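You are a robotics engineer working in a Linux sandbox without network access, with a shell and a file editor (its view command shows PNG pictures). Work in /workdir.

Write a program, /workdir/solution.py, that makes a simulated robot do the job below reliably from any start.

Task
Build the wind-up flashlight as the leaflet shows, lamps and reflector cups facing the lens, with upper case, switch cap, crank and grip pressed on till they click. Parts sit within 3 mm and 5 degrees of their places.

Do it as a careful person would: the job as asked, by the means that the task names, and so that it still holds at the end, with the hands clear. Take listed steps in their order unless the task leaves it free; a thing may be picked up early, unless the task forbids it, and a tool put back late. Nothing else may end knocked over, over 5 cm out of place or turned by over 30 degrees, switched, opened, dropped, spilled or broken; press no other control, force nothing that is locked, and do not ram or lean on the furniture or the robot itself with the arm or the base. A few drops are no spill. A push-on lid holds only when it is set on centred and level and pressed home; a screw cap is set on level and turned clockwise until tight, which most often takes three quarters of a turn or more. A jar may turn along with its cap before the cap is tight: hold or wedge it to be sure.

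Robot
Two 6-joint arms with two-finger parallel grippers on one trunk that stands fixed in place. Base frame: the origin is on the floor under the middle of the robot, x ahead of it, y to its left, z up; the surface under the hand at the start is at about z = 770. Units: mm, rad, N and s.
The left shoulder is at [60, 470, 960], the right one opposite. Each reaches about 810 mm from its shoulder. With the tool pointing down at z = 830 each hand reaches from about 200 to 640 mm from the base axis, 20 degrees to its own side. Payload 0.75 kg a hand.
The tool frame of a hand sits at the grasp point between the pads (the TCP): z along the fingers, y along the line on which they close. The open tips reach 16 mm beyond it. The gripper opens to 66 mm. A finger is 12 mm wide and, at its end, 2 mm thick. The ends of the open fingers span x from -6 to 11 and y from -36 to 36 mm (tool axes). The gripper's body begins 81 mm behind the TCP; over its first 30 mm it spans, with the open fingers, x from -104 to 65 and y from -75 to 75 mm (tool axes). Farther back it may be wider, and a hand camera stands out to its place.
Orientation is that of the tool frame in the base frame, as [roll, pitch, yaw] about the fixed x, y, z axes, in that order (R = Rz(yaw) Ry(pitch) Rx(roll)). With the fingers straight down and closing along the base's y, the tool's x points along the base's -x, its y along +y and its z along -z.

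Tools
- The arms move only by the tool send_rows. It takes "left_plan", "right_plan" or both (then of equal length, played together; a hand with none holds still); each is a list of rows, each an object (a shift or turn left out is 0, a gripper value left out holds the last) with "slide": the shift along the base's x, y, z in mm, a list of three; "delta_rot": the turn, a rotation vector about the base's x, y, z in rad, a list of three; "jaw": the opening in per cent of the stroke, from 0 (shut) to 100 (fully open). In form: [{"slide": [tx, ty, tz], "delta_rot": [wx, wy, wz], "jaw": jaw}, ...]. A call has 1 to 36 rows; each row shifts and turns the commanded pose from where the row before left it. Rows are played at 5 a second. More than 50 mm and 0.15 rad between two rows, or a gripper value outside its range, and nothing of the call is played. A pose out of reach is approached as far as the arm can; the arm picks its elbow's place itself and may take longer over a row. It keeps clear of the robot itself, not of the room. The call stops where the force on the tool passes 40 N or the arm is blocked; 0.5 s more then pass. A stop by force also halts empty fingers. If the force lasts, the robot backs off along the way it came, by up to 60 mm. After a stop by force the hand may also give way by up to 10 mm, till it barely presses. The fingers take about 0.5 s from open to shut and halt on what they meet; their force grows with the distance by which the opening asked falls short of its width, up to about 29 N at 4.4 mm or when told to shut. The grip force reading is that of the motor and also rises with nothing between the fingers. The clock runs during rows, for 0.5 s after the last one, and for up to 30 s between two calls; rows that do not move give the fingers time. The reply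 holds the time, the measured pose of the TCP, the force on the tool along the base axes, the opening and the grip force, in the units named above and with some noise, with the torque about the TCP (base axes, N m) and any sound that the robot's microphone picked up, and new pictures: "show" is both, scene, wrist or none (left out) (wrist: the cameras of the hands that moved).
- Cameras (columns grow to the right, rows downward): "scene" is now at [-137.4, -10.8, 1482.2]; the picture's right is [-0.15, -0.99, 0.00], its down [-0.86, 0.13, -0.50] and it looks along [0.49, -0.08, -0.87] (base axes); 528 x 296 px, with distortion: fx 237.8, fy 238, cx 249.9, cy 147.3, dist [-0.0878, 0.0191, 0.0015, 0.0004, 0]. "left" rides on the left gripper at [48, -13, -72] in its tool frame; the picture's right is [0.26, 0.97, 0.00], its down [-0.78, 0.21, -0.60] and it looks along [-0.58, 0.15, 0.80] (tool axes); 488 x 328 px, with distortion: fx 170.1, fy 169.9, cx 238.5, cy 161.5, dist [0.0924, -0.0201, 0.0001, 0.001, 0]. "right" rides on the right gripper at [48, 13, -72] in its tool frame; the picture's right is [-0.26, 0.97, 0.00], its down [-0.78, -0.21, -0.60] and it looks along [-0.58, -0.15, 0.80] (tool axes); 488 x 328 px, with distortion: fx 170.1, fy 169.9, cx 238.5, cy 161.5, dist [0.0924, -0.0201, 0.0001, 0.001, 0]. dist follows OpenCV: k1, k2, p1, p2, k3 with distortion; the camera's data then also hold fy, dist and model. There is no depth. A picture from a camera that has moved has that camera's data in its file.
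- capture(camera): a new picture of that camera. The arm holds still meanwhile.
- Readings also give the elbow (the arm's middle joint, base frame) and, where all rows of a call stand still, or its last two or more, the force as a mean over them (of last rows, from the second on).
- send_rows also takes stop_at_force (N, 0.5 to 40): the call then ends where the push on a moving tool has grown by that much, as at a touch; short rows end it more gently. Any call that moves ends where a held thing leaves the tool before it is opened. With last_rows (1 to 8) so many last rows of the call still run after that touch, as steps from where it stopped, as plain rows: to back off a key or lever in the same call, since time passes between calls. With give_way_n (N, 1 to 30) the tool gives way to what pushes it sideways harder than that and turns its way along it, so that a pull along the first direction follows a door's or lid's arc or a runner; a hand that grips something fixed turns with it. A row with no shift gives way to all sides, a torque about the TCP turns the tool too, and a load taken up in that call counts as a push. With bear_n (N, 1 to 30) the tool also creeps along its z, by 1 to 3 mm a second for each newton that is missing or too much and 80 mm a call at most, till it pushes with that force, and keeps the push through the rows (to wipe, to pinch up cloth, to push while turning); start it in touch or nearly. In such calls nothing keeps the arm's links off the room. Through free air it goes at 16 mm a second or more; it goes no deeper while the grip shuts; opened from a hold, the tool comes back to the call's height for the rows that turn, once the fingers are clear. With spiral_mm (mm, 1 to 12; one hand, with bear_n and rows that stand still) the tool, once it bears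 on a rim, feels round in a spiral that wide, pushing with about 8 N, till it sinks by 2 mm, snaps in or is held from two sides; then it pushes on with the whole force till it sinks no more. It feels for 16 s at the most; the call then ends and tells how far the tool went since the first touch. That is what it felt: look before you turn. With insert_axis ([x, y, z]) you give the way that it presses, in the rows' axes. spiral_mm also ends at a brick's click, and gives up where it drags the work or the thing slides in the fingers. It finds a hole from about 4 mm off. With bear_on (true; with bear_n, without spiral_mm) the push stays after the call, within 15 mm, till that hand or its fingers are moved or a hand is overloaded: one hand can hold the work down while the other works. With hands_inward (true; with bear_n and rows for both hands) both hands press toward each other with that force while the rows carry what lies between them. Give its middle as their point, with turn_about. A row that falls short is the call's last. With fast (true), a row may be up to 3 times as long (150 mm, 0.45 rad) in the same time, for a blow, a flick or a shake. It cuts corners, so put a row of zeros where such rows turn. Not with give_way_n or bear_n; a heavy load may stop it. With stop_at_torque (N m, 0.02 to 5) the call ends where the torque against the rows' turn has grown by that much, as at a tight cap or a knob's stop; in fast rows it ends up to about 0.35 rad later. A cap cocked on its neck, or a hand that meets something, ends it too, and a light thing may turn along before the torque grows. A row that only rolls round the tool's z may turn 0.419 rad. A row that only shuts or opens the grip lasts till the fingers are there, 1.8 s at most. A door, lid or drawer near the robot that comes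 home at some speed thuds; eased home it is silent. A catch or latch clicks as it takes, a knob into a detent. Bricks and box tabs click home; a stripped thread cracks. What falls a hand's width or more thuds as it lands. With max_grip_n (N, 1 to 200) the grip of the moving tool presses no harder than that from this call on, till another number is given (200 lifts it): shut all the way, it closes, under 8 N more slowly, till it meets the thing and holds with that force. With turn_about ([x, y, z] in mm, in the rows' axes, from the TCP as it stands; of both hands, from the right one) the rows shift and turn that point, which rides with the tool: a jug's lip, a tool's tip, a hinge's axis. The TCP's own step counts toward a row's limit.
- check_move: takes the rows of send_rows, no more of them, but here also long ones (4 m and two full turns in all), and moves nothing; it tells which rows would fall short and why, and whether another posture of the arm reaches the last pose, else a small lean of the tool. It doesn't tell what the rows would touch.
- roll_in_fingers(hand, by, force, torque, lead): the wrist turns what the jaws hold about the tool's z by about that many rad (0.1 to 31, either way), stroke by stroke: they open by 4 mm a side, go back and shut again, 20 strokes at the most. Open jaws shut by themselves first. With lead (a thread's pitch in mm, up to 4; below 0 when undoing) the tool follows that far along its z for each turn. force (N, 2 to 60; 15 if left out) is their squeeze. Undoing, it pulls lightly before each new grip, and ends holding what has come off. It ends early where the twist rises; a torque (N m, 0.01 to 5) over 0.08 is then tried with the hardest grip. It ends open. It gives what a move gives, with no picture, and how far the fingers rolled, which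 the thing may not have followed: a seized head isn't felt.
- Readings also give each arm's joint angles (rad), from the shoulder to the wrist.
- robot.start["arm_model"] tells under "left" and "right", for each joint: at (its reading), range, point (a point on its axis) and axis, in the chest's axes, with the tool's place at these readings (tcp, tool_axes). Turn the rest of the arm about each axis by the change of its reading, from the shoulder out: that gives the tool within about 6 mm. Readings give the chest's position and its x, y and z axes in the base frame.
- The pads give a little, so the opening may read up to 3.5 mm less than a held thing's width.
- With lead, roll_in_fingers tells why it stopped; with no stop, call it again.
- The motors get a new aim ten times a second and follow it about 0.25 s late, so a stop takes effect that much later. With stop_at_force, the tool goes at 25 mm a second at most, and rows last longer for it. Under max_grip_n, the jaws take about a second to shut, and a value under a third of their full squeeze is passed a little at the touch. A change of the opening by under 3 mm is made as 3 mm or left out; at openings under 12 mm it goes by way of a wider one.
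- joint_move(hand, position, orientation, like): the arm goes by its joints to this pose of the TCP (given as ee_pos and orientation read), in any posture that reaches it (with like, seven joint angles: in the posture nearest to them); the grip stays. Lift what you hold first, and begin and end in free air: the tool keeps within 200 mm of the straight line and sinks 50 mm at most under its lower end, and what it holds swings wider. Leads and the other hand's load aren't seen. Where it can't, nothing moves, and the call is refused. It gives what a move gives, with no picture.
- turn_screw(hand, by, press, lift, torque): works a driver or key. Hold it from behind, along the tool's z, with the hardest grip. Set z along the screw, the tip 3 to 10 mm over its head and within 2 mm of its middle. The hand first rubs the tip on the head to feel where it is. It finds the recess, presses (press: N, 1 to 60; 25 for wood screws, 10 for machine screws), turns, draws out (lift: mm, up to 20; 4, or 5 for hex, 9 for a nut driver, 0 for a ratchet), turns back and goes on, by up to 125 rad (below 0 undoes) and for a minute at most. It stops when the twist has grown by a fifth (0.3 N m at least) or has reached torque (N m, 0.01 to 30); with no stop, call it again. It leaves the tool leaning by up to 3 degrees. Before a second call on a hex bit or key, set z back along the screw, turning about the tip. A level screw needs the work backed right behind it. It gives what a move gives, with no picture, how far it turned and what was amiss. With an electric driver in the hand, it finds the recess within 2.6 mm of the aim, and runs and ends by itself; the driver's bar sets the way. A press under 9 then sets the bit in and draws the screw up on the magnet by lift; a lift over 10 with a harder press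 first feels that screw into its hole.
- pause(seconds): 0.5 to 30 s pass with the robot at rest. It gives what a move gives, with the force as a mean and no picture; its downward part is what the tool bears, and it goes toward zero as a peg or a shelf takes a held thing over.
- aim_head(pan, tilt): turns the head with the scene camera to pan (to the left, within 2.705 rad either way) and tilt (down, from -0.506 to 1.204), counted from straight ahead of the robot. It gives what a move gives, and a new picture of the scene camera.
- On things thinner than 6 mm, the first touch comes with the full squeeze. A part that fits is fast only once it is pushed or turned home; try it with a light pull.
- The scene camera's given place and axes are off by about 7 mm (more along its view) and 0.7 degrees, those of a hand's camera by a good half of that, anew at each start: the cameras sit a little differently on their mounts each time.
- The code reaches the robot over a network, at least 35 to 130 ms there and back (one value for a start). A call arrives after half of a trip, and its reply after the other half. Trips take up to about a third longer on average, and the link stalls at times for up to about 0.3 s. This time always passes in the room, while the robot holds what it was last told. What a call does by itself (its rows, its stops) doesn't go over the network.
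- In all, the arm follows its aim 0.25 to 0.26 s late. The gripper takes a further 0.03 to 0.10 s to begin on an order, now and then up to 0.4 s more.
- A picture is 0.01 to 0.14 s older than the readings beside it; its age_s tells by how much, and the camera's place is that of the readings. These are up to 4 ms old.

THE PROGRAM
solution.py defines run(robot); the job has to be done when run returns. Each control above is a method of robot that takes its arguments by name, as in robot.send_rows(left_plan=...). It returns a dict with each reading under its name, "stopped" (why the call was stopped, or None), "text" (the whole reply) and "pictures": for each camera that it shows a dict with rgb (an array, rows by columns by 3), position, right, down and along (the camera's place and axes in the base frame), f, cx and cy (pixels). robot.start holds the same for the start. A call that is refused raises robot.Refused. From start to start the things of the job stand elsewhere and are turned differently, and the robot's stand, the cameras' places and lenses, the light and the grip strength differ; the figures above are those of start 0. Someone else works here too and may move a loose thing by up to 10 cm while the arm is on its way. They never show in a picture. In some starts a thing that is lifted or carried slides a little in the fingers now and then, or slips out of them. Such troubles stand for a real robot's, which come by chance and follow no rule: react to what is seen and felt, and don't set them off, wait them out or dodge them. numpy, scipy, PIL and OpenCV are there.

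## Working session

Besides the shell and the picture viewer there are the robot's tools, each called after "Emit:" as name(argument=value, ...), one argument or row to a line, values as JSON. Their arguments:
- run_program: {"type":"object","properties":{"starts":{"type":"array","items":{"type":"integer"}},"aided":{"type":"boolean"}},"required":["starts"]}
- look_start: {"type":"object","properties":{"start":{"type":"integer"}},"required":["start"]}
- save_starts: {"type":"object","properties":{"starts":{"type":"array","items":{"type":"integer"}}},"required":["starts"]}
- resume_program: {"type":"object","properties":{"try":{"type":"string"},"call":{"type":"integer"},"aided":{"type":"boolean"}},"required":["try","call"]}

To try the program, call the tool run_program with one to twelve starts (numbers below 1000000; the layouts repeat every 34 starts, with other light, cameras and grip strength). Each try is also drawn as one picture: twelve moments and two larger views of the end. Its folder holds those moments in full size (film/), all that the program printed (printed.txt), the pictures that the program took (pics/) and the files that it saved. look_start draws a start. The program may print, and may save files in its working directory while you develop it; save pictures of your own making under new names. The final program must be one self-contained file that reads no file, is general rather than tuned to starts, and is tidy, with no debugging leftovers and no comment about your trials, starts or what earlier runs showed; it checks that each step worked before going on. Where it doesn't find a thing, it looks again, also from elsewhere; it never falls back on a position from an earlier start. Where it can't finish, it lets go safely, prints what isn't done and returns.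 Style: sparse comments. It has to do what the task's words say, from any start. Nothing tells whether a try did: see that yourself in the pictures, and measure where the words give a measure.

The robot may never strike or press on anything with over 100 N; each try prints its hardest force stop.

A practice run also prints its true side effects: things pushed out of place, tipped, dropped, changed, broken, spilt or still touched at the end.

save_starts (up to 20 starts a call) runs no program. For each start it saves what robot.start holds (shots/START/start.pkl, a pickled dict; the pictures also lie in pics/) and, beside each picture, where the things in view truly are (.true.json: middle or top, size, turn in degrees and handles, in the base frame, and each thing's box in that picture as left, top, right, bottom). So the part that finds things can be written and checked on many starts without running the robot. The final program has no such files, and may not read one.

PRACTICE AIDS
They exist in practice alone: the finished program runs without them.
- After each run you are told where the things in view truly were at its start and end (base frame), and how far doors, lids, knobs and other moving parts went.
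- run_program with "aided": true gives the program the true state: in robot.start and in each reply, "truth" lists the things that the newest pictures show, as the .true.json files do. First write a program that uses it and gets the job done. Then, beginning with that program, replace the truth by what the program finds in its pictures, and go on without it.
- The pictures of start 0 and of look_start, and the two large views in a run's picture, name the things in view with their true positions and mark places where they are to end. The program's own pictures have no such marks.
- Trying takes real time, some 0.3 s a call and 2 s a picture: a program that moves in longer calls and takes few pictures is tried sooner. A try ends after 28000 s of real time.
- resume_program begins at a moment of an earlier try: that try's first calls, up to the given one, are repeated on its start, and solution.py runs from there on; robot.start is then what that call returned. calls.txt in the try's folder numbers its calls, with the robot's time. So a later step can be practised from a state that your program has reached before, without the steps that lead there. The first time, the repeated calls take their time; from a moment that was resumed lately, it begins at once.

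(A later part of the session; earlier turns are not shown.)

View /workdir/v/a.png

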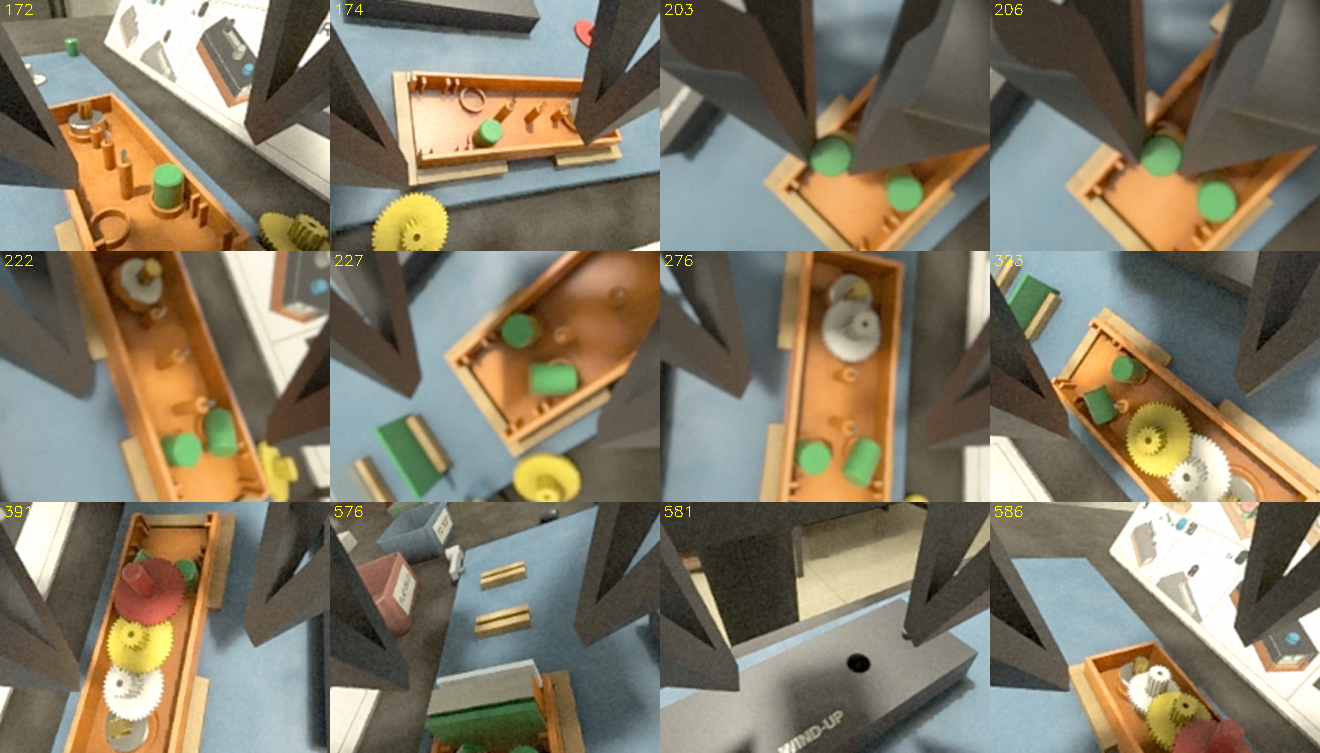

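```bash
cd /workdir; sed -n 1,256p src/h_search.py | sed -n 38,256p
```

```text
def set_down(kind, R, xy):
    """The pose in which a part, turned by R and with its middle over xy, touches the ground."""
    T = frame(R, np.r_[xy[:2], 0] - R @ kind.middle)
    X = apply(T, kind.shape.points)
    return shift(z=(ground(X) - X[:, 2]).max()) @ T


def headings(kind, up, step):
    yaws = [0] if kind.spins and abs(up[2]) > 0.99 else np.arange(0, 2 * np.pi - 0.01, step)
    return [rot(EZ * yaw) @ align(up, EZ) for yaw in yaws]


def lies_flat(kind, T):
    return np.ptp(ground(apply(T, kind.shape.points))) == 0


def rest_info(kind, T):
    """What is known of a resting part beforehand: one that straddles the mat's edge may lean."""
    flat = lies_flat(kind, T)
    return about(spread([6, 6, 0.8 if flat else 3], [1, 1, 12] if flat else [9, 9, 12]), T[:3, :3] @ kind.middle)


def nearest_views(views, point, count):
    """The views that show a point best, from directions that differ."""
    def seen(v):
        uv = v.see(point + np.array([[0, 0, 0], [12, 0, 0], [-12, 0, 0], [0, 12, 0], [0, -12, 0]]))
        return v.shows(uv).all() and not (cast(v.bodies, v.rays(uv))[0] < norm(point - v.pose[:3, 3]) - 15).any()
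    left, chosen = [v for v in views if seen(v)], []
    while left and len(chosen) < count:
        def cost(v):
            way = v.pose[:3, 3] - point
            return norm(way) * (1 + sum(np.exp(-angle(way, c.pose[:3, 3] - point) / 0.25) for c in chosen))
        chosen.append(min(left, key=cost))
        left.remove(chosen[-1])
    return chosen


def convinces(kind, fit, least):
    """Whether a fit shows a loose part; a wrong fit of the upper case still meets many of its long edges."""
    plain = 0.26 if kind is UPPER_CASE else kind.plain
    return fit.support > least * plain and fit.count > 2.5 * kind.radius and not intrudes(kind, fit.T, KEEP_OUT, 6)


def merit(fit):
    return (fit.support - 0.08) * fit.count ** 0.6


def intrudes(kind, T, others, depth=1.4):
    """Whether a part at T would take up the room of another body."""
    own = kind.shape.points[::len(kind.shape.points) // 40]
    for shape, S in others:
        if shape is BENCH or shape is not TABLE_TOP and norm(S[:3, 3] - T[:3, 3]) < 90 + 2 * kind.radius:
            theirs = apply(inv(T) @ S, shape.points)
            theirs = theirs[(np.abs(theirs - kind.middle) < kind.size / 2).all(1)]
            solid = UPPER_BULK if shape is UPPER_CASE.shape else shape
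            if solid.distance(apply(inv(S) @ T, own)).min() < -depth or (kind.shape.distance(theirs) < -depth - 1.5).any():
                return True
    return False


def locate(kind, views, centre, others, radius=0.0, keep=8):
    """The best fit of a part that rests somewhere round centre, tried in all its ways of resting."""
    distance, out, edge = mat_edge(centre)
    tilts = [0] + ([12, 24, 36] if kind.spins else [14]) * int(distance < kind.radius + radius)
    guesses = []
    for up in kind.ups:
        for R in headings(kind, up, 2 * np.pi / max(24, int(kind.radius * 1.2))):
            for tilt in tilts if kind.spins and up[2] > 0.99 else tilts[:2]:
                tilted = rot(np.cross(EZ, out) * tilt * DEG) @ R
                places = [centre] if len(tilts) == 1 else [edge + out * kind.radius * k for k in ((0.4,) if tilt else (-1, 1))]
                for T in (set_down(kind, tilted, place) for place in places):
                    guesses.append((0, shift(*(centre - apply(T, kind.middle))[:2]) @ T))
    wide = radius + 5 + 0.35 * kind.radius
    for view, reach, count in zip(views, (wide, 4, 3), (6 * keep, 2 * keep, keep)):
        slid = []
        for total, T in guesses:
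            outline, middle = Outline(view, kind.shape, T), apply(T, kind.middle)
            if len(outline.uv) < 9:
                slid.append((total, T))
                continue
            pixels = reach * view.f / norm(middle - view.pose[:3, 3])
            for score, d in slide(outline, pixels, max(1.2, pixels / 14), 2 if reach == wide else 1):
                S = set_down(kind, T[:3, :3], view.on_plane(view.see(middle) + d, middle[2])) if reach == wide else T
                slid.append((total + score * outline.border.sum() ** 0.3, S))
        slid.sort(key=lambda g: -g[0])
        guesses = list(islice((g for g in slid if reach != wide or not intrudes(kind, g[1], others)), count)) or slid[:count]
    fits = [Fit(views, kind.shape, T, rest_info(kind, T), others, (4, 3, 2, 1.5)) for _, T in guesses[:keep]]
    return polish(kind, views, max(fits, key=merit), others)


def about_middle(kind, T, x):
    return nudge(T @ shift(*kind.middle), x) @ shift(*-kind.middle)


def polish(kind, views, best, others, tries=10):
    """Shakes a fit out of a nearby false minimum."""
    random = np.random.default_rng(0)
    for _ in range(tries):
        tilt = 0 if lies_flat(kind, best.T) else 0.1
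        T = about_middle(kind, best.T, random.normal(size=6) * [1.5, 1.5, 0, tilt, tilt, 3 / kind.radius])
        T = set_down(kind, T[:3, :3], apply(T, kind.middle))
        best = max(best, Fit(views, kind.shape, T, rest_info(kind, T), others, (3, 2, 1.5, 1.5)), key=merit)
    return best


def conviction(fit):
    """A fit's support, weighed by how well the holes and lamps show where it puts them."""
    if not fit.outlines:
        return 1e-6
    marked = np.concatenate([np.isin([o.inner, o.outer], (HOLE, YELLOW)).any(0) for o in fit.outlines])
    return fit.support * (fit.hits[marked].mean() / 0.12 if marked.sum() > 20 else 1) + 1e-6


def right_way_round(kind, views, T, others, odds):
    """The likelier of the fits of a resting part as it seems to lie and turned round, and the log odds for it."""
    fits = [polish(kind, views, Fit(views, kind.shape, S, rest_info(kind, S), others, (3, 2, 1.5)), others, 4)
            for S in (T, T @ kind.half_turn(kind.wrong))]
    odds += np.log(conviction(fits[0]) / conviction(fits[1]))
    return fits[int(odds < 0)], abs(odds)


class Overview:
    """A level just over the ground as many views show it, and how odd each place of it looks that no known body hides."""
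    STEP = 2.0
    x, y = np.meshgrid(np.arange(-366, 366, STEP), np.arange(-196, 96, STEP))
    CELLS = np.dstack([x, y, ground(np.dstack([x, y]))])

    def __init__(self, views, bodies, height=0.0):
        on_mat = self.CELLS[..., 2] == 0
        tones, weights = map(np.array, zip(*[self.laid_flat(view, bodies, height) for view in views]))
        seen = np.minimum(weights.sum(0) / 0.1, 1)
        weights /= weights.sum(0) + 1e-6
        order = np.argsort(tones, 0)
        below = np.cumsum(np.take_along_axis(np.broadcast_to(weights[..., None], tones.shape), order, 0), 0) < 0.5
        self.tones = np.take_along_axis(np.take_along_axis(tones, order, 0), below[:-1].sum(0)[None], 0)[0]
        colour = self.tones[..., 1:].copy()
        mat, table = np.array(LOOKS[MAT][:2]), np.array(LOOKS[TABLE][:2])
        share = np.clip((colour - table) @ (mat - table) / norm(mat - table) ** 2, 0, 1.1)
        mixed = colour - table - share[..., None] * (mat - table)
        band = 9 + 2 * int(height / 4)
        border = cv2.morphologyEx(on_mat.astype(np.uint8), cv2.MORPH_GRADIENT, np.ones((band, band))) > 0
        for area, plain in (on_mat, mat), (~on_mat, table):
            colour[area] -= plain + self.blur(np.clip(colour - plain, -0.06, 0.06), 25, (area & ~border) * seen)[area]
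        colour[border] = mixed[border]
        tint = (self.blur(colour, 2, seen) ** 2).sum(-1) / np.where(on_mat | border, 0.12, 0.07) ** 2
        light = tones[..., 0]
        detail = sum(w * np.minimum(np.abs(v - self.blur(v, 4, w > 0)) / 0.25, 1) for v, w in zip(light, weights))
        detail = self.blur(detail, 3, ~border * (self.y > TABLE_EDGE + 7) * seen)
        self.odd = np.clip(tint / (1 + tint) + 2 * np.maximum(detail - 0.15, 0), 0, 1) * seen * (self.y > TABLE_EDGE + 1)

    def blur(self, image, mm, weight):
        weight = np.float32(weight).reshape(weight.shape + (1,) * (image.ndim - 2))
        total, count = (cv2.GaussianBlur(np.float32(a), (0, 0), mm / self.STEP) for a in (image * weight, weight))
        return total / (count.reshape(weight.shape) + 1e-5)

    def laid_flat(self, view, bodies, height):
        free, to_cam = view.inside.astype(np.uint8), inv(view.pose)
        for shape, T in view.bodies + [(shape, to_cam @ T) for shape, T in bodies + [(BENCH, I4)]]:
            for piece in shape.pieces:
                P = apply(T, corners_of(piece))
                if piece['stuff'] != MAT and P[:, 2].min() > 1:
                    cv2.fillConvexPoly(free, cv2.convexHull(np.clip(view.pixel(P), -5000, 5000).astype(np.int32)), 0)
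        X = self.CELLS + height * EZ
        P = apply(to_cam, X)
        uv, far = view.pixel(P).astype(np.float32), np.linalg.norm(P, axis=-1)
        weight = (200 / np.maximum(far, 150)) ** 4 * (view.pose[2, 3] - X[..., 2]) / far * (P[..., 2] > 20)
        weight *= np.where(ground(view.on_plane(uv, 0)) == self.CELLS[..., 2], 1, 0.02 + (height > 0))
        weight *= cv2.remap(cv2.erode(free, np.ones((7, 7))), uv, None, cv2.INTER_NEAREST)
        return cv2.remap(view.tones, uv, None, cv2.INTER_LINEAR), weight.astype(np.float32)

    def blobs(self):
        """Masks of the odd places, with how odd they are at least."""
        blobs, taken = [], np.zeros(self.odd.shape, bool)
        for level in 0.8, 0.55:
            solid = (self.odd > level).astype(np.uint8)
            solid -= cv2.morphologyEx(solid, cv2.MORPH_OPEN, np.ones((1, 65))) * (self.CELLS[..., 2] < 0)
            thick = cv2.morphologyEx(solid, cv2.MORPH_OPEN, cv2.getStructuringElement(cv2.MORPH_ELLIPSE, (5, 5)))
            solid = cv2.morphologyEx(thick, cv2.MORPH_CLOSE, np.ones((7, 7)))
            count, labels = cv2.connectedComponents(solid)
            blobs += [(labels == k, level) for k in range(1, count) if taken[labels == k].mean() < 0.6]
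            taken |= solid > 0
        return blobs

    def spots(self, kind):
        """Odd places, each with a cost for how little its size and colour suit a kind."""
        colour, (small, middle, large) = likeness(self.tones, kind.colour), np.sort(kind.size)
        for mask, level in self.blobs():
            whole, own = self.CELLS[mask], self.CELLS[mask & (colour > 0.3)]
            for cells in [whole] + [own] * (8 < len(own) < 0.6 * len(whole)):
                centre, size, _ = cv2.minAreaRect(np.float32(cells[:, :2]))
                area = len(cells) * self.STEP ** 2
                cost = (np.log((max(size) + self.STEP) / (large + 5)) / 0.35) ** 2
                cost += (np.log(area / np.clip(area, 0.8 * small * large, 1.5 * middle * large + 200)) / 0.5) ** 2
                cost += 10 * (0.8 - level) + 3 * (centre[1] < MAT_Y[0]) + 5 * (centre[1] > 82) + 1.5 * (cells is own)
                yield cost - 2 * np.log(0.03 + colour[mask].sum() / len(cells)), np.r_[centre, whole[:, 2].max() + small / 2]


def candidates(kind, views, bodies):
    """The places where the views may show a part of this kind, the likeliest first."""
    ranked, spots = [], []
    for height in [0] + [30] * (kind.colour in (MIRROR, GLASS)):
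        found = sorted(Overview(views, bodies, height).spots(kind), key=lambda s: s[0])
        ranked += [(cost + 2 * rank, spot) for rank, (cost, spot) in enumerate(found) if cost < 16]
    for _, spot in sorted(ranked, key=lambda s: s[0]):
        if all(norm(spot - other) > 10 for other in spots):
            spots.append(spot)
    return spots


def find(kind, views, bodies):
    """The best fit of a kind among its likeliest places, or None."""
    best, worth = None, 0.9 * kind.plain
    for rank, spot in enumerate(candidates(kind, views, bodies)[:4]):
        nearest = nearest_views(views, spot, 3)
        if nearest and worth < 1.4 * kind.plain:
            fit = locate(kind, nearest, spot, [(BENCH, I4), (TABLE_TOP, I4)] + bodies, 12)
            if convinces(kind, fit, worth / 0.9 ** rank / kind.plain) and not intrudes(kind, fit.T, bodies):
                best, worth = fit, fit.support * 0.9 ** rank
    return best
```

```bash
cd /workdir && cat src/g_plan.py; sed -n 584,634p solution.py
```

```text
# ---------------------------------------------------------------- room to move

def ground(X):
    on_mat = (X[..., 0] > MAT_X[0]) & (X[..., 0] < MAT_X[1]) & (X[..., 1] > MAT_Y[0]) & (X[..., 1] < MAT_Y[1])
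    return np.where(on_mat, 0.0, -MAT_THICK)


def corners_of(piece):
    if 'corners' in piece:
        return piece['corners']
    a = np.arange(24) * np.pi / 12
    ring = np.c_[np.cos(a), np.sin(a), 0 * a] * piece['radius']
    return np.vstack([ring + EZ * piece['half'], ring - EZ * piece['half']]) @ piece['axes'].T + piece['centre']


class Terrain:
    """The height of whatever stands on the bench, as seen from above, widened by several margins."""
    CORNER, SIZE, MARGINS = np.array([-560, -360]), (1120, 660), np.array([0, 1, 2, 3, 5, 8, 13, 20])

    def __init__(self, bodies):
        y, x = np.mgrid[:self.SIZE[1], :self.SIZE[0]] + self.CORNER[::-1, None, None]
        leaflet = np.where(x < 130, 80 + np.clip(x + 100, 0, 200) / 25, 150)
        height = np.float32(np.maximum((y - leaflet) / 0.7, 0) - MAT_THICK)
        for X in (apply(T, corners_of(piece)) for shape, T in bodies + KEEP_OUT for piece in shape.pieces):
            low = np.clip(np.floor(X[:, :2].min(0)).astype(int) - self.CORNER, 0, None)
            patch = height[low[1]:low[1] + int(np.ptp(X[:, 1])) + 2, low[0]:low[0] + int(np.ptp(X[:, 0])) + 2]
            cells = np.dstack(np.mgrid[:patch.shape[0], :patch.shape[1]][::-1]) + low + self.CORNER
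            hull = cv2.convexHull(X[:, :2].astype(np.float32))[:, 0]
            inward = (np.roll(hull, -1, 0) - hull) @ [[0, 1], [-1, 0]]
            covered = (cells @ inward.T >= (hull * inward).sum(1)).all(-1)
            patch[covered] = np.maximum(patch[covered], X[:, 2].max())
        kernels = [cv2.getStructuringElement(cv2.MORPH_ELLIPSE if r < 10 else cv2.MORPH_RECT, (2 * r + 1,) * 2)
                   for r in self.MARGINS]
        self.heights = np.stack([cv2.dilate(height, kernel) for kernel in kernels], -1)

    def at(self, X):
        i = np.clip(np.rint(X[..., :2] - self.CORNER), 0, np.subtract(self.SIZE, 1)).astype(int)
        return self.heights[i[..., 1], i[..., 0]]

    def clearance(self, poses, points):
        """For each pose, the least distance of the points from the terrain; below 0 inside it."""
        result = []
        for T in np.array_split(poses.astype(np.float32), len(poses) // 300 + 1):
            X = points.astype(np.float32) @ T[:, :3, :3].transpose(0, 2, 1) + T[:, None, :3, 3]
            result.append(np.minimum((X[..., 2:] - self.at(X)).min(1), self.MARGINS + 0.5).max(1))
        return np.concatenate(result)

    def crowding(self, poses, width, graze=0):
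        """A cost for how near the fingers and the gripper come to anything; graze: how much overlap is put up with."""
        tips, body = self.clearance(poses, finger_points(width)) + graze, self.clearance(poses, BODY) + 1.5 * graze
        cost = (np.maximum(3 - tips, 0) / 1.5) ** 2 + (np.maximum(18 - body, 0) / 8) ** 2
        return np.where((tips > 0.4) & (body > 6), cost, np.inf)

    def lift(self, T, points):
        """How far a pose must rise to pass well over everything, parts that were moved unseen too."""
        X = apply(T, points)
        return max(0.0, (np.maximum(self.at(X)[:, -1], 28) + 16 - X[:, 2]).max())

    def free_spots(self, radius, count=9):
        """Places on the mat with the most room round them, well apart."""
        y, x = np.mgrid[:self.SIZE[1], :self.SIZE[0]] + self.CORNER[::-1, None, None]
        on_mat = cv2.distanceTransform((ground(np.dstack([x, y])) == 0).astype(np.uint8), cv2.DIST_L2, 3)
        room = np.minimum(cv2.distanceTransform((self.heights[..., 0] < 0.1).astype(np.uint8), cv2.DIST_L2, 3), on_mat + 15)
        spots = []
        while len(spots) < count and room.max() > radius:
            j, i = np.unravel_index(room.argmax(), room.shape)
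            spots.append(self.CORNER + (i, j))
            cv2.circle(room, (int(i), int(j)), 55, 0, -1)
        return spots


def deck_room(poses):
    """How far the hand, taken as a few balls, is from the robot's own deck, for tool poses in the base frame."""
    balls = np.array([[0, 45, -87, 52], [0, -45, -87, 52], [-130, 0, -94, 10],
                      [62, 0, -96, 20], [0, 0, -187, 60], [3, 0, -30, 71]])
    out, up = (poses[..., k, :3] @ balls[:, :3].T + poses[..., k, 3:] - edge for k, edge in ((0, 160), (2, 827)))
    return (np.hypot(np.maximum(out, 0), np.maximum(up, 0)) - balls[:, 3]).min(-1)


def strain(arm, poses):
    """A cost for tool poses: lean, stretch, nearness to the deck and to the joints' limits; infinite out of reach."""
    q, far = arm.calibration.rough_joints(poses)
    lean = np.arccos(np.clip(-poses[..., 2, 2], -1, 1))
    spare = np.minimum(q - LOWEST, HIGHEST - q).min(-1)
    cost = (lean / 0.65) ** 2 + 0.4 * q[..., 3] ** 2 + 0.03 * q[..., 5] ** 2
    cost += (np.maximum(far - 530, 0) / 40) ** 2 + (np.maximum(far - 570, 0) / 9) ** 2
    cost += (np.maximum(0.6 - q[..., 4], 0) / 0.25) ** 2 + (np.maximum(0.25 - spare, 0) / 0.15) ** 2
    room = deck_room(forward(arm.side, q))
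    cost += (np.maximum(25 - room, 0) / 7) ** 2 + (np.maximum(0.07 - spare, 0) / 0.015) ** 2
    return np.where((far < 598) & (far > 220) & (room > 8) & (spare > 0.01) & (q[..., 4] > 0.22) & (lean < 1.2), cost, np.inf)


def tool_turns(leans):
    """Tool orientations with every heading, leaning all ways by the given degrees."""
    around = np.arange(24) * np.pi / 12
    tilts = [np.eye(3)] + [rot(lean * DEG * np.array([np.cos(a), np.sin(a), 0])) for lean in leans for a in around[::2]]
    return np.array([frame(tilt @ rot(EZ * a) @ DOWN) for tilt in tilts for a in around])


LOOKOUTS = tool_turns((12, 24, 36, 48))


def cheapest(poses, cost, extra, batch=60):
    """The pose of least cost, where the dear extra cost is reckoned only as far as needed."""
    order = np.argsort(cost)
    best, total = None, np.inf
    for k in range(0, len(order), batch):
        some = order[k:k + batch]
        if cost[some[0]] >= total:
            break
        sums = cost[some] + extra(poses[some])
        if sums.min() < total:
            best, total = poses[some[sums.argmin()]], sums.min()
    return best, total


def lookout(arm, terrain, target, distance, wish, spare=20.0):
    """A tool pose from which the open hand's camera sees the target from about the wished direction."""
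    poses, costs = [], []
    for aside in 16, 4, -8:
        ray = arm.mount[:3, :3] @ rot(EX * aside * DEG) @ EZ
        ray = unit(ray * [1, 0, 1] - arm.mount[1, 3] / distance * EY)
        for far in 1, 1.2:
            T = LOOKOUTS.copy()
            T[:, :3, 3] = target - T[:, :3, :3] @ (arm.mount[:3, 3] + distance * far * ray)
            off = np.arccos(np.clip(-T[:, :3, :3] @ ray @ unit(wish), -1, 1))
            way = np.abs(arm.calibration.rough_joints(T)[0] - arm.q).max(1)
            poses.append(T)
            costs.append(0.5 * strain(arm, T) + (off / 0.3) ** 2 + 0.2 * way + 4 * (far - 1))
    points = np.vstack([finger_points(66)[::9], BODY])
    lower = shift(z=15 - spare)
    return cheapest(np.vstack(poses), np.concatenate(costs),
                    lambda T: np.where(terrain.clearance(lower @ T, points) > 14, 0, np.inf))


# ---------------------------------------------------------------- planning grasps

PICK_PLAY, TIGHT_PLAY, SEAT_PLAY, REGRASP = 6.0, 3.5, 2.5, 3.0
FIRM_WIDTH = 10.0  # a narrower pinch cannot press a part home


class Stop:
    """A place for a part, with what it costs each arm to hold it there by each grasp.

    options: pairs of a pose that will do and its cost; play: how far the fingers open there."""

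    def __init__(self, arms, kind, options, play):
        self.kind, self.play, self.checked = kind, play, False
        self.places = np.vstack([T @ kind.turns for T, _ in options])
        extra = np.repeat([cost for _, cost in options], len(kind.turns))
        z, y = (self.places[:, 2, :3] @ kind.grasps[:, :3, k].T for k in (2, 1))
        self.turn, self.grasp = np.nonzero((z < -0.36) & (np.abs(y) < 0.4))
        poses = self.poses()
        corners = np.array([[65, 0, -72], [-111, 0, -98], [5.3, 0, 16], [-4.4, 0, 16]])
        low = poses[:, 2, :3] @ corners.T + poses[:, 2, 3:] - ground(poses[:, None, :3, 3])
        cost = (poses[:, 2, 1] / 0.15) ** 2 + extra[self.turn] + np.where((low > [0, 0, 0.4, 0.4]).all(1), 0, np.inf)
        self.costs = np.array([strain(arm, poses) + cost for arm in arms])
        self.keep(np.isfinite(self.costs).any(0))

    def poses(self):
        return self.places[self.turn] @ self.kind.grasps[self.grasp]

    def keep(self, mask):
        self.turn, self.grasp, self.costs = self.turn[mask], self.grasp[mask], self.costs[:, mask]
        self.least = np.full((len(self.costs), len(self.kind.grasps)), np.inf)
        for least, cost in zip(self.least, self.costs):
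            np.minimum.at(least, self.grasp, cost)

    def check(self, terrain, graze=0):
        poses, widths = self.poses(), self.kind.widths[self.grasp]
        for width in set(widths):
            self.costs[:, widths == width] += terrain.crowding(poses[widths == width], min(width + self.play, 66), graze)
        self.keep(np.isfinite(self.costs).any(0))
        self.checked = True

    def best(self, arm, grasp):
        """The part's pose, of all that look alike, in which this arm best holds it by this grasp."""
        return self.places[self.turn[np.where(self.grasp == grasp, self.costs[arm], np.inf).argmin()]]


def steady(kind, T):
    """Whether a part will not tip over, and a large one is the right way up."""
    X = apply(T, kind.shape.points)
    footing = min(cv2.minAreaRect(X[:, :2].astype(np.float32))[1])
    return footing > 0.3 * np.ptp(X[:, 2]) and (T[2, 2] > 0.9 or kind.radius < 50)


def resting_places(kind, terrain):
    """Poses in which a part can be put down on the mat, with their costs."""
    places = []
    for spot in terrain.free_spots(np.sort(kind.size)[1] / 2 + 14):
        for up in kind.ups:
            for R in headings(kind, up, np.pi / 6):
                T = set_down(kind, R, spot)
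                X = apply(T, kind.shape.points[::5])
                if ground(X).min() == 0 and terrain.at(X)[:, 5].max() < 0.1 and steady(kind, T):
                    places.append((T, 0.5 * (kind.spins and abs(up[2]) < 0.9)))
    return places


def seats(part):
    """Where to let a part go, with the costs: one that does not click may slide down the last bit by itself."""
    return [(part.seat, 0)] + [(shift(z=0.55 * part.kind.entry) @ part.seat, 1.5)] * (not part.kind.clicks)


def best_place(arm, kind, H, options, terrain, width):
    """The best of the poses on offer for a part that sits at H in the hand, or None."""
    poses = np.vstack([T @ kind.turns for T, _ in options]) @ inv(H)
    cost = strain(arm, poses) + (poses[:, 2, 1] / 0.15) ** 2 + np.repeat([extra for _, extra in options], len(kind.turns))
    cost += 0.3 * np.abs(arm.calibration.rough_joints(poses)[0] - arm.q).max(1)
    tool = cheapest(poses, cost, lambda T: terrain.crowding(T, width))[0]
    return None if tool is None else tool @ H


def route(stops, terrain, grasp_costs):
    """The cheapest chain of moves from the first stop to the second: its cost and its first move."""
    while True:
        least = np.array([s.least for s in stops]).reshape(len(stops), -1)
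        flat = grasp_costs.ravel()
        total, chains = np.where(np.arange(len(stops)) == 0, 0, np.inf), [[] for _ in stops]
        for _ in range(4):
            holding = total[:, None] + least + flat
            source = holding.argmin(0)
            placed = holding.min(0) + least + REGRASP
            before = list(chains)
            for k in np.flatnonzero(placed.min(1) < total - 1e-6):
                g = placed[k].argmin()
                total[k], chains[k] = placed[k, g], before[source[g]] + [(g, k)]
        fresh = [stops[k] for _, k in chains[1] if not stops[k].checked]
        if not fresh:
            break
        for stop in fresh:
            stop.check(terrain)
    if not chains[1]:
        return np.inf, None
    g, k = chains[1][0]
    arm, grasp = divmod(g, stops[0].least.shape[1])
    return total[1] - REGRASP, (arm, grasp, stops[0].best(arm, grasp), stops[k].best(arm, grasp), k == 1)


def plan(arms, part, goals, terrain, graze):
    """The next move of a part to one of goals, or None: arm, grasp, its pose now and after, and whether that is the goal."""
    stops = [Stop(arms, part.kind, [(part.pose, 0)], TIGHT_PLAY if graze else PICK_PLAY),
             Stop(arms, part.kind, goals, SEAT_PLAY)]
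    if part.kind.clicks:
        stops[1].keep(part.kind.widths[stops[1].grasp] > FIRM_WIDTH)
    stops[0].check(terrain, graze)
    stops[1].check(terrain)
    costs = part.kind.costs + part.dislike
    cost, move = route(stops, terrain, costs)
    if cost > REGRASP + 1.5:
        stops += [Stop(arms, part.kind, [place], PICK_PLAY) for place in resting_places(part.kind, terrain)]
        move = route(stops, terrain, costs)[1]
    return move


def plan_stroke(arms, part, motions, terrain):
    """An arm, a grasp and the part's pose, of all that look alike, by which it can be led through some motions."""
    stop = Stop(arms, part.kind, [(part.pose, 0)], PICK_PLAY)
    stop.check(terrain)
    costs = stop.costs + [strain(arm, motions[:, None] @ stop.poses()).max(0) for arm in arms]
    costs += (part.kind.costs + part.dislike)[:, stop.grasp]
    if not np.isfinite(costs).any():
        raise Trouble(f'there is no room to take the {part.name}')
    k, i = np.unravel_index(costs.argmin(), costs.shape)
    return k, stop.grasp[i], stop.places[stop.turn[i]]
# ---------------------------------------------------------------- the parts

def hold(at, width, cost=0.0, across=EY, pitch=(-60, 60), depth=3):
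    """A family of grasps round a point: the fingers close along across and come in at any pitch about it."""
    poses = []
    for a in np.arange(pitch[0], pitch[1] + 1, 7.5) * DEG:
        z = rot(unit(across) * a) @ -(EY if across[2] else EZ)
        for y in unit(across), -unit(across):
            R = np.c_[np.cross(y, z), y, z]
            poses.append((frame(R, at - R @ (PAD - EZ * depth)), width, cost))
    return poses


class Kind:
    """A sort of part, with its origin under its middle as built and x toward the lens.

    entry: how far above its seat it begins to engage; give: how far its seat yields to a push;
    aside: how far toward the lens it keeps on the way down, to pass its neighbour; nose: where it fits most tightly;
    ups: what points up when it rests on a flat top; flips: axes of half turns that make no difference;
    wrong: the axis of a half turn that looks much the same but is wrong; plain: the support of a sure fit."""

    def __init__(self, colour, pieces, holds, entry, ups, spins=False, flips=(), wrong=None, clicks=False,
                 give=0.0, aside=0.0, nose=0.0):
        self.colour, self.entry, self.spins, self.wrong, self.clicks, self.give = colour, entry, spins, wrong, clicks, give
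        self.shape, self.ups, self.aside, self.nose = Shape(pieces, 1.5), unit(ups), aside * EX, nose * EX
        self.plain = {MIRROR: 0.32, STEEL: 0.21, GREY: 0.24, WHITE: 0.26, GLASS: 0.33, BLACK: 0.18}.get(colour, 0.15)
        low, high = self.shape.points.min(0), self.shape.points.max(0)
        self.middle, self.size = (low + high) / 2, high - low
        self.radius = np.linalg.norm(self.shape.points - self.middle, axis=1).max()
        self.top = EZ * (100 - self.shape.cast(np.array([0, 2.0, 100]), -EZ[None])[0][0])
        flips = [I4] + [self.half_turn(axis) for axis in flips]
        self.turns = np.array([F @ turn(EZ * a) for F in flips for a in np.arange(0, 360, 10 if spins else 360) * DEG])
        holds = [h for h in sum(holds, []) if self.shape.distance(apply(h[0], finger_points(h[1] + 3))).min() > 1.2]
        self.grasps, self.widths, self.costs = (np.array([h[k] for h in holds]) for k in range(3))

    def half_turn(self, axis):
        return shift(*self.middle) @ turn(axis * np.pi) @ shift(*-self.middle)


def gear(colour, radius, hub, height):
    pieces = [rod(radius, (0, 3.3), colour, bore=1.6), rod(hub, (3.3, height), colour, bore=1.6 * (colour != RED))]
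    holds = [hold((0, 0, z), 2 * hub, cost) for z, cost in ((min(height - 4.5, 13), 0), (height - 2, 0.7))]
    holds.append(hold((0, 0, 1.6), 2 * radius, 3, pitch=(-180, 175)))
    return Kind(colour, pieces, holds, 7.5, [EZ, -EZ, (3.3 - height, 0, hub - radius)], spins=True, aside=2.5)


def plate(colour, half, pieces, **more):
    holds = [hold((0, 0, z), 48, cost, pitch=(-90, 90)) for z, cost in ((25, 0.6), (28, 1.0))]
    holds += [hold((0, y, z), 2 * half, cost + abs(y) / 30, EX, (-67.5, 67.5))
              for y in (-14, 0, 14) for z, cost in ((24, 0), (28, 0.5))]
    holds += [hold((0, 0, 15.5), 31, 1.0, EZ, ANY)] + [hold((0, 0, 15.5), 48, 1.2, pitch=(a, a + 60)) for a in (-120, 60)]
```

```bash
cd /workdir && cat > probe.py <<'E'
import numpy as np
def run(robot):
    s=robot.start
    for k in s:
        if any(w in k for w in ('ee_pos','orientation','contact_force','width','stopped')): print(k,s[k])
    print([l for l in s.get('text','').splitlines() if not l.startswith(('left','right','chest','head ','time'))][:6])
    side='left' if s['left_ee_pos'][2]<s['right_ee_pos'][2] else 'right'
    r=robot.send_rows(**{side+'_plan':[{}]},show='wrist')
    for t in r['truth']:
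        if any(w in str(t.get('name')) for w in ('storage','lower case','crank','upper')): print({k:v for k,v in t.items() if k not in ('box','size','handles')})
E
cp probe.py solution.py
```

```text
(no output)
```

Emit:
resume_program(
  try="053_start304",
  call=215,
  aided=true,
)

```text
start 304: the program ran to its end; ended at 469 s after 1 calls; force stops 0; side effects: wt gear is still touched; picture: runs/054_start304/film.png
truly, at the start (base frame, mm): dynamo middle [406.0, 202.0, 791.0], turned -67.0 degrees; storage cell middle [353.0, 129.0, 789.0], turned 84.0 degrees; storage cell middle [557.0, 223.0, 789.0], turned -65.0 degrees; small gear middle [494.0, 151.0, 788.0], turned 164.0 degrees; middle gear middle [580.0, -109.0, 782.0], turned 90.0 degrees; drive gear middle [421.0, 91.0, 792.0], turned 93.0 degrees; lamp board middle [520.0, -165.0, 794.0], turned -90.0 degrees; triple reflector middle [585.0, -148.0, 791.0], turned -89.0 degrees; front lens middle [520.0, -225.0, 794.0], turned -90.0 degrees; upper case middle [404.0, -64.0, 792.0], turned 93.0 degrees; switch cap middle [414.0, -336.0, 774.0], turned -16.0 degrees; winding crank middle [575.0, -284.0, 782.0], turned -81.0 degrees; crank grip middle [469.0, -329.0, 777.0], turned -112.0 degrees; assembly board middle [460.0, -30.0, 779.0], turned -90.0 degrees; lower case middle [520.0, -30.0, 796.0], turned -90.0 degrees; new white battery middle [362.0, 380.0, 798.0], turned 147.0 degrees
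truly, at the end (base frame, mm): small gear middle [494.0, 151.0, 801.0], turned 164.0 degrees; middle gear middle [580.0, -109.0, 782.0], turned 90.0 degrees; drive gear middle [421.0, 91.0, 792.0], turned 93.0 degrees; triple reflector middle [585.0, -148.0, 791.0], turned -90.0 degrees; upper case middle [404.0, -64.0, 792.0], turned 93.0 degrees; winding crank middle [575.0, -284.0, 782.0], turned -82.0 degrees; lower case middle [519.0, -29.0, 796.0], turned -90.0 degrees; assembly board middle [460.0, -30.0, 779.0], turned -90.0 degrees; flashlight leaflet middle [715.0, 70.0, 903.0], turned -90.0 degrees; battery stand middle [380.0, 425.0, 781.0], turned -90.0 degrees; untested alkaline battery middle [642.0, -406.0, 779.0], turned 17.0 degrees; test battery box middle [642.0, -380.0, 791.0], turned -95.0 degrees; untested alkaline battery middle [650.0, -345.0, 779.0], turned -3.0 degrees; flat battery box middle [658.0, -235.0, 791.0], turned -81.0 degrees; rechargeable battery box middle [675.0, -516.0, 791.0], turned -104.0 degrees
stopped None
left_ee_pos [487.2, 150.6, 811.2]
left_orientation [-3.133, 0.435, 1.804]
left_contact_force [1.1, -0.8, -2.6]
left_width 9.7
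right_ee_pos [309.7, -438.5, 1001.6]
right_orientation [-3.085, 0.026, 3.128]
right_contact_force [-0.6, 0.0, -0.1]
right_width 65.9
[]
{'name': 'storage cell', 'centre': [532.0, -66.0, 794.0], 'yaw': 37.0, 'tilt': 68, 'foot_top_z': [783.0, 806.0]}
{'name': 'upper case', 'centre': [404.0, -64.0, 792.0], 'yaw': 93.0, 'tilt': 0, 'foot_top_z': [779.0, 804.0]}
{'name': 'winding crank', 'centre': [575.0, -284.0, 782.0], 'yaw': -82.0, 'tilt': 90, 'foot_top_z': [769.0, 794.0]}
{'name': 'crank grip', 'centre': [469.0, -329.0, 777.0], 'yaw': -112.0, 'tilt': 90, 'foot_top_z': [767.0, 788.0]}
{'name': 'lower case', 'centre': [519.0, -29.0, 796.0], 'yaw': -90.0, 'tilt': 0, 'foot_top_z': [779.0, 813.0]}
```

```bash
cd /workdir && cat runs/053_start304/pics/206_left.json; echo; ls runs/053_start304/pics | sort -n | tail -3; tail -2 runs/053_start304/calls.txt; ls runs/053_start273/pics | sort -n | tail -2;  tail -1 runs/053_start273/calls.txt; awk 'NR>150 && NR<216{printf "%s:%.1f ",$1,$2-p}{p=$2}' runs/053_start304/calls.txt; grep -v send_rows runs/053_start304/calls.txt | head
```

```text
{"position": [501.7, -50.8, 905.6], "right": [-0.7931, -0.605, 0.0694], "down": [-0.6047, 0.796, 0.0274], "along": [-0.0719, -0.0203, -0.9972], "f": 170.1, "cx": 238.5, "cy": 161.5, "fy": 169.9, "dist": [0.0924, -0.0201, 0.0001, 0.001, 0], "model": "radial", "age_s": 0.03}
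997_right.png
999_right.json
999_right.png
933 2371.2 s send_rows
934 2375.7 s send_rows
2153_right.json
2153_right.png
2076 4658.3 s send_rows
151:0.8 152:5.3 153:0.9 154:5.5 155:0.8 156:7.5 157:0.7 158:1.3 159:0.8 160:1.1 161:1.0 162:1.0 163:0.9 164:1.0 165:0.8 166:1.3 167:1.0 168:1.0 169:0.9 170:4.7 171:0.7 172:1.6 173:0.8 174:1.3 175:1.0 176:0.7 177:0.8 178:1.0 179:0.9 180:1.0 181:1.0 182:0.7 183:1.7 184:1.0 185:0.9 186:1.0 187:1.0 188:5.1 189:0.8 190:2.8 191:0.8 192:4.3 193:0.8 194:8.3 195:0.7 196:5.6 197:0.8 198:8.0 199:2.3 200:0.8 201:6.7 202:0.8 203:1.5 204:0.8 205:1.2 206:0.9 207:0.8 208:1.0 209:0.9 210:1.0 211:0.8 212:1.3 213:1.0 214:1.0 215:1.0 3 7.8 s aim_head
```

Emit:
resume_program(
  try="053_start304",
  call=182,
  aided=true,
)

```text
start 304: the program ran to its end; ended at 402 s after 1 calls; force stops 0; side effects: wt case is still touched; wt cell is still touched; picture: runs/055_start304/film.png
truly, at the start (base frame, mm): dynamo middle [406.0, 202.0, 791.0], turned -67.0 degrees; storage cell middle [353.0, 129.0, 789.0], turned 84.0 degrees; storage cell middle [557.0, 223.0, 789.0], turned -65.0 degrees; small gear middle [494.0, 151.0, 788.0], turned 164.0 degrees; middle gear middle [580.0, -109.0, 782.0], turned 90.0 degrees; drive gear middle [421.0, 91.0, 792.0], turned 93.0 degrees; lamp board middle [520.0, -165.0, 794.0], turned -90.0 degrees; triple reflector middle [585.0, -148.0, 791.0], turned -89.0 degrees; front lens middle [520.0, -225.0, 794.0], turned -90.0 degrees; upper case middle [404.0, -64.0, 792.0], turned 93.0 degrees; switch cap middle [414.0, -336.0, 774.0], turned -16.0 degrees; winding crank middle [575.0, -284.0, 782.0], turned -81.0 degrees; crank grip middle [469.0, -329.0, 777.0], turned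 -112.0 degrees; assembly board middle [460.0, -30.0, 779.0], turned -90.0 degrees; lower case middle [520.0, -30.0, 796.0], turned -90.0 degrees; new white battery middle [362.0, 380.0, 798.0], turned 147.0 degrees
truly, at the end (base frame, mm): storage cell middle [535.0, -64.0, 794.0], turned 54.0 degrees; storage cell middle [504.0, -64.0, 795.0], turned -38.0 degrees; small gear middle [494.0, 151.0, 788.0], turned 164.0 degrees; middle gear middle [580.0, -109.0, 782.0], turned 90.0 degrees; drive gear middle [421.0, 91.0, 792.0], turned 93.0 degrees; lamp board middle [520.0, -165.0, 794.0], turned -90.0 degrees; triple reflector middle [585.0, -148.0, 791.0], turned -89.0 degrees; upper case middle [404.0, -64.0, 792.0], turned 93.0 degrees; winding crank middle [575.0, -284.0, 782.0], turned -81.0 degrees; lower case middle [519.0, -30.0, 796.0], turned -90.0 degrees; assembly board middle [460.0, -30.0, 779.0], turned -90.0 degrees; flat battery box middle [658.0, -235.0, 791.0], turned -81.0 degrees; flashlight leaflet middle [715.0, 70.0, 903.0], turned -90.0 degrees; untested alkaline battery middle [650.0, -345.0, 779.0], turned -3.0 degrees; test battery box middle [642.0, -380.0, 791.0], turned -95.0 degrees; battery tester middle [780.0, -280.0, 787.0], turned -90.0 degrees
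stopped None
left_ee_pos [494.0, -57.8, 803.8]
left_orientation [-3.04, -0.604, -1.18]
left_contact_force [4.1, -4.2, 1.0]
left_width 13.3
right_ee_pos [309.8, -438.3, 1001.2]
right_orientation [-3.085, 0.025, 3.128]
right_contact_force [-0.2, 0.1, -0.2]
right_width 65.9
[]
{'name': 'storage cell', 'centre': [535.0, -64.0, 794.0], 'yaw': 54.0, 'tilt': 0, 'foot_top_z': [783.0, 804.0]}
{'name': 'storage cell', 'centre': [504.0, -64.0, 795.0], 'yaw': -38.0, 'tilt': 1, 'foot_top_z': [784.0, 806.0]}
{'name': 'upper case', 'centre': [404.0, -64.0, 792.0], 'yaw': 93.0, 'tilt': 0, 'foot_top_z': [779.0, 804.0]}
{'name': 'winding crank', 'centre': [575.0, -284.0, 782.0], 'yaw': -81.0, 'tilt': 90, 'foot_top_z': [769.0, 794.0]}
{'name': 'crank grip', 'centre': [469.0, -329.0, 777.0], 'yaw': -112.0, 'tilt': 90, 'foot_top_z': [767.0, 788.0]}
{'name': 'lower case', 'centre': [519.0, -30.0, 796.0], 'yaw': -90.0, 'tilt': 0, 'foot_top_z': [779.0, 814.0]}
```

Emit:
resume_program(
  try="053_start304",
  call=184,
  aided=true,
)

```text
start 304: the program ran to its end; ended at 405 s after 1 calls; force stops 0; side effects: wt cell is still touched; picture: runs/056_start304/film.png
truly, at the start (base frame, mm): dynamo middle [406.0, 202.0, 791.0], turned -67.0 degrees; storage cell middle [353.0, 129.0, 789.0], turned 84.0 degrees; storage cell middle [557.0, 223.0, 789.0], turned -65.0 degrees; small gear middle [494.0, 151.0, 788.0], turned 164.0 degrees; middle gear middle [580.0, -109.0, 782.0], turned 90.0 degrees; drive gear middle [421.0, 91.0, 792.0], turned 93.0 degrees; lamp board middle [520.0, -165.0, 794.0], turned -90.0 degrees; triple reflector middle [585.0, -148.0, 791.0], turned -89.0 degrees; front lens middle [520.0, -225.0, 794.0], turned -90.0 degrees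; upper case middle [404.0, -64.0, 792.0], turned 93.0 degrees; switch cap middle [414.0, -336.0, 774.0], turned -16.0 degrees; winding crank middle [575.0, -284.0, 782.0], turned -81.0 degrees; crank grip middle [469.0, -329.0, 777.0], turned -112.0 degrees; assembly board middle [460.0, -30.0, 779.0], turned -90.0 degrees; lower case middle [520.0, -30.0, 796.0], turned -90.0 degrees; new white battery middle [362.0, 380.0, 798.0], turned 147.0 degrees
truly, at the end (base frame, mm): storage cell middle [532.0, -66.0, 795.0], turned 39.0 degrees; storage cell middle [504.0, -63.0, 794.0], turned -34.0 degrees; small gear middle [494.0, 151.0, 788.0], turned 164.0 degrees; middle gear middle [580.0, -109.0, 782.0], turned 90.0 degrees; drive gear middle [421.0, 91.0, 792.0], turned 93.0 degrees; lamp board middle [520.0, -165.0, 794.0], turned -90.0 degrees; triple reflector middle [585.0, -148.0, 791.0], turned -90.0 degrees; upper case middle [404.0, -64.0, 792.0], turned 93.0 degrees; winding crank middle [575.0, -284.0, 782.0], turned -82.0 degrees; lower case middle [519.0, -29.0, 797.0], turned -90.0 degrees; assembly board middle [460.0, -30.0, 779.0], turned -90.0 degrees; flashlight leaflet middle [715.0, 70.0, 903.0], turned -90.0 degrees; flat battery box middle [658.0, -235.0, 791.0], turned -81.0 degrees; untested alkaline battery middle [650.0, -345.0, 779.0], turned -3.0 degrees; test battery box middle [642.0, -380.0, 791.0], turned -95.0 degrees; battery tester middle [780.0, -280.0, 787.0], turned -90.0 degrees
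stopped None
left_ee_pos [495.5, -55.5, 804.6]
left_orientation [-3.044, -0.597, -1.177]
left_contact_force [-0.4, 1.8, 0.9]
left_width 18.2
right_ee_pos [309.8, -438.4, 1001.3]
right_orientation [-3.085, 0.026, 3.128]
right_contact_force [-0.2, 0.1, -0.2]
right_width 65.9
[]
{'name': 'storage cell', 'centre': [532.0, -66.0, 795.0], 'yaw': 39.0, 'tilt': 69, 'foot_top_z': [784.0, 807.0]}
{'name': 'storage cell', 'centre': [504.0, -63.0, 794.0], 'yaw': -34.0, 'tilt': 1, 'foot_top_z': [783.0, 805.0]}
{'name': 'upper case', 'centre': [404.0, -64.0, 792.0], 'yaw': 93.0, 'tilt': 0, 'foot_top_z': [779.0, 804.0]}
{'name': 'winding crank', 'centre': [575.0, -284.0, 782.0], 'yaw': -82.0, 'tilt': 90, 'foot_top_z': [769.0, 794.0]}
{'name': 'lower case', 'centre': [519.0, -29.0, 797.0], 'yaw': -90.0, 'tilt': 2, 'foot_top_z': [779.0, 815.0]}
```

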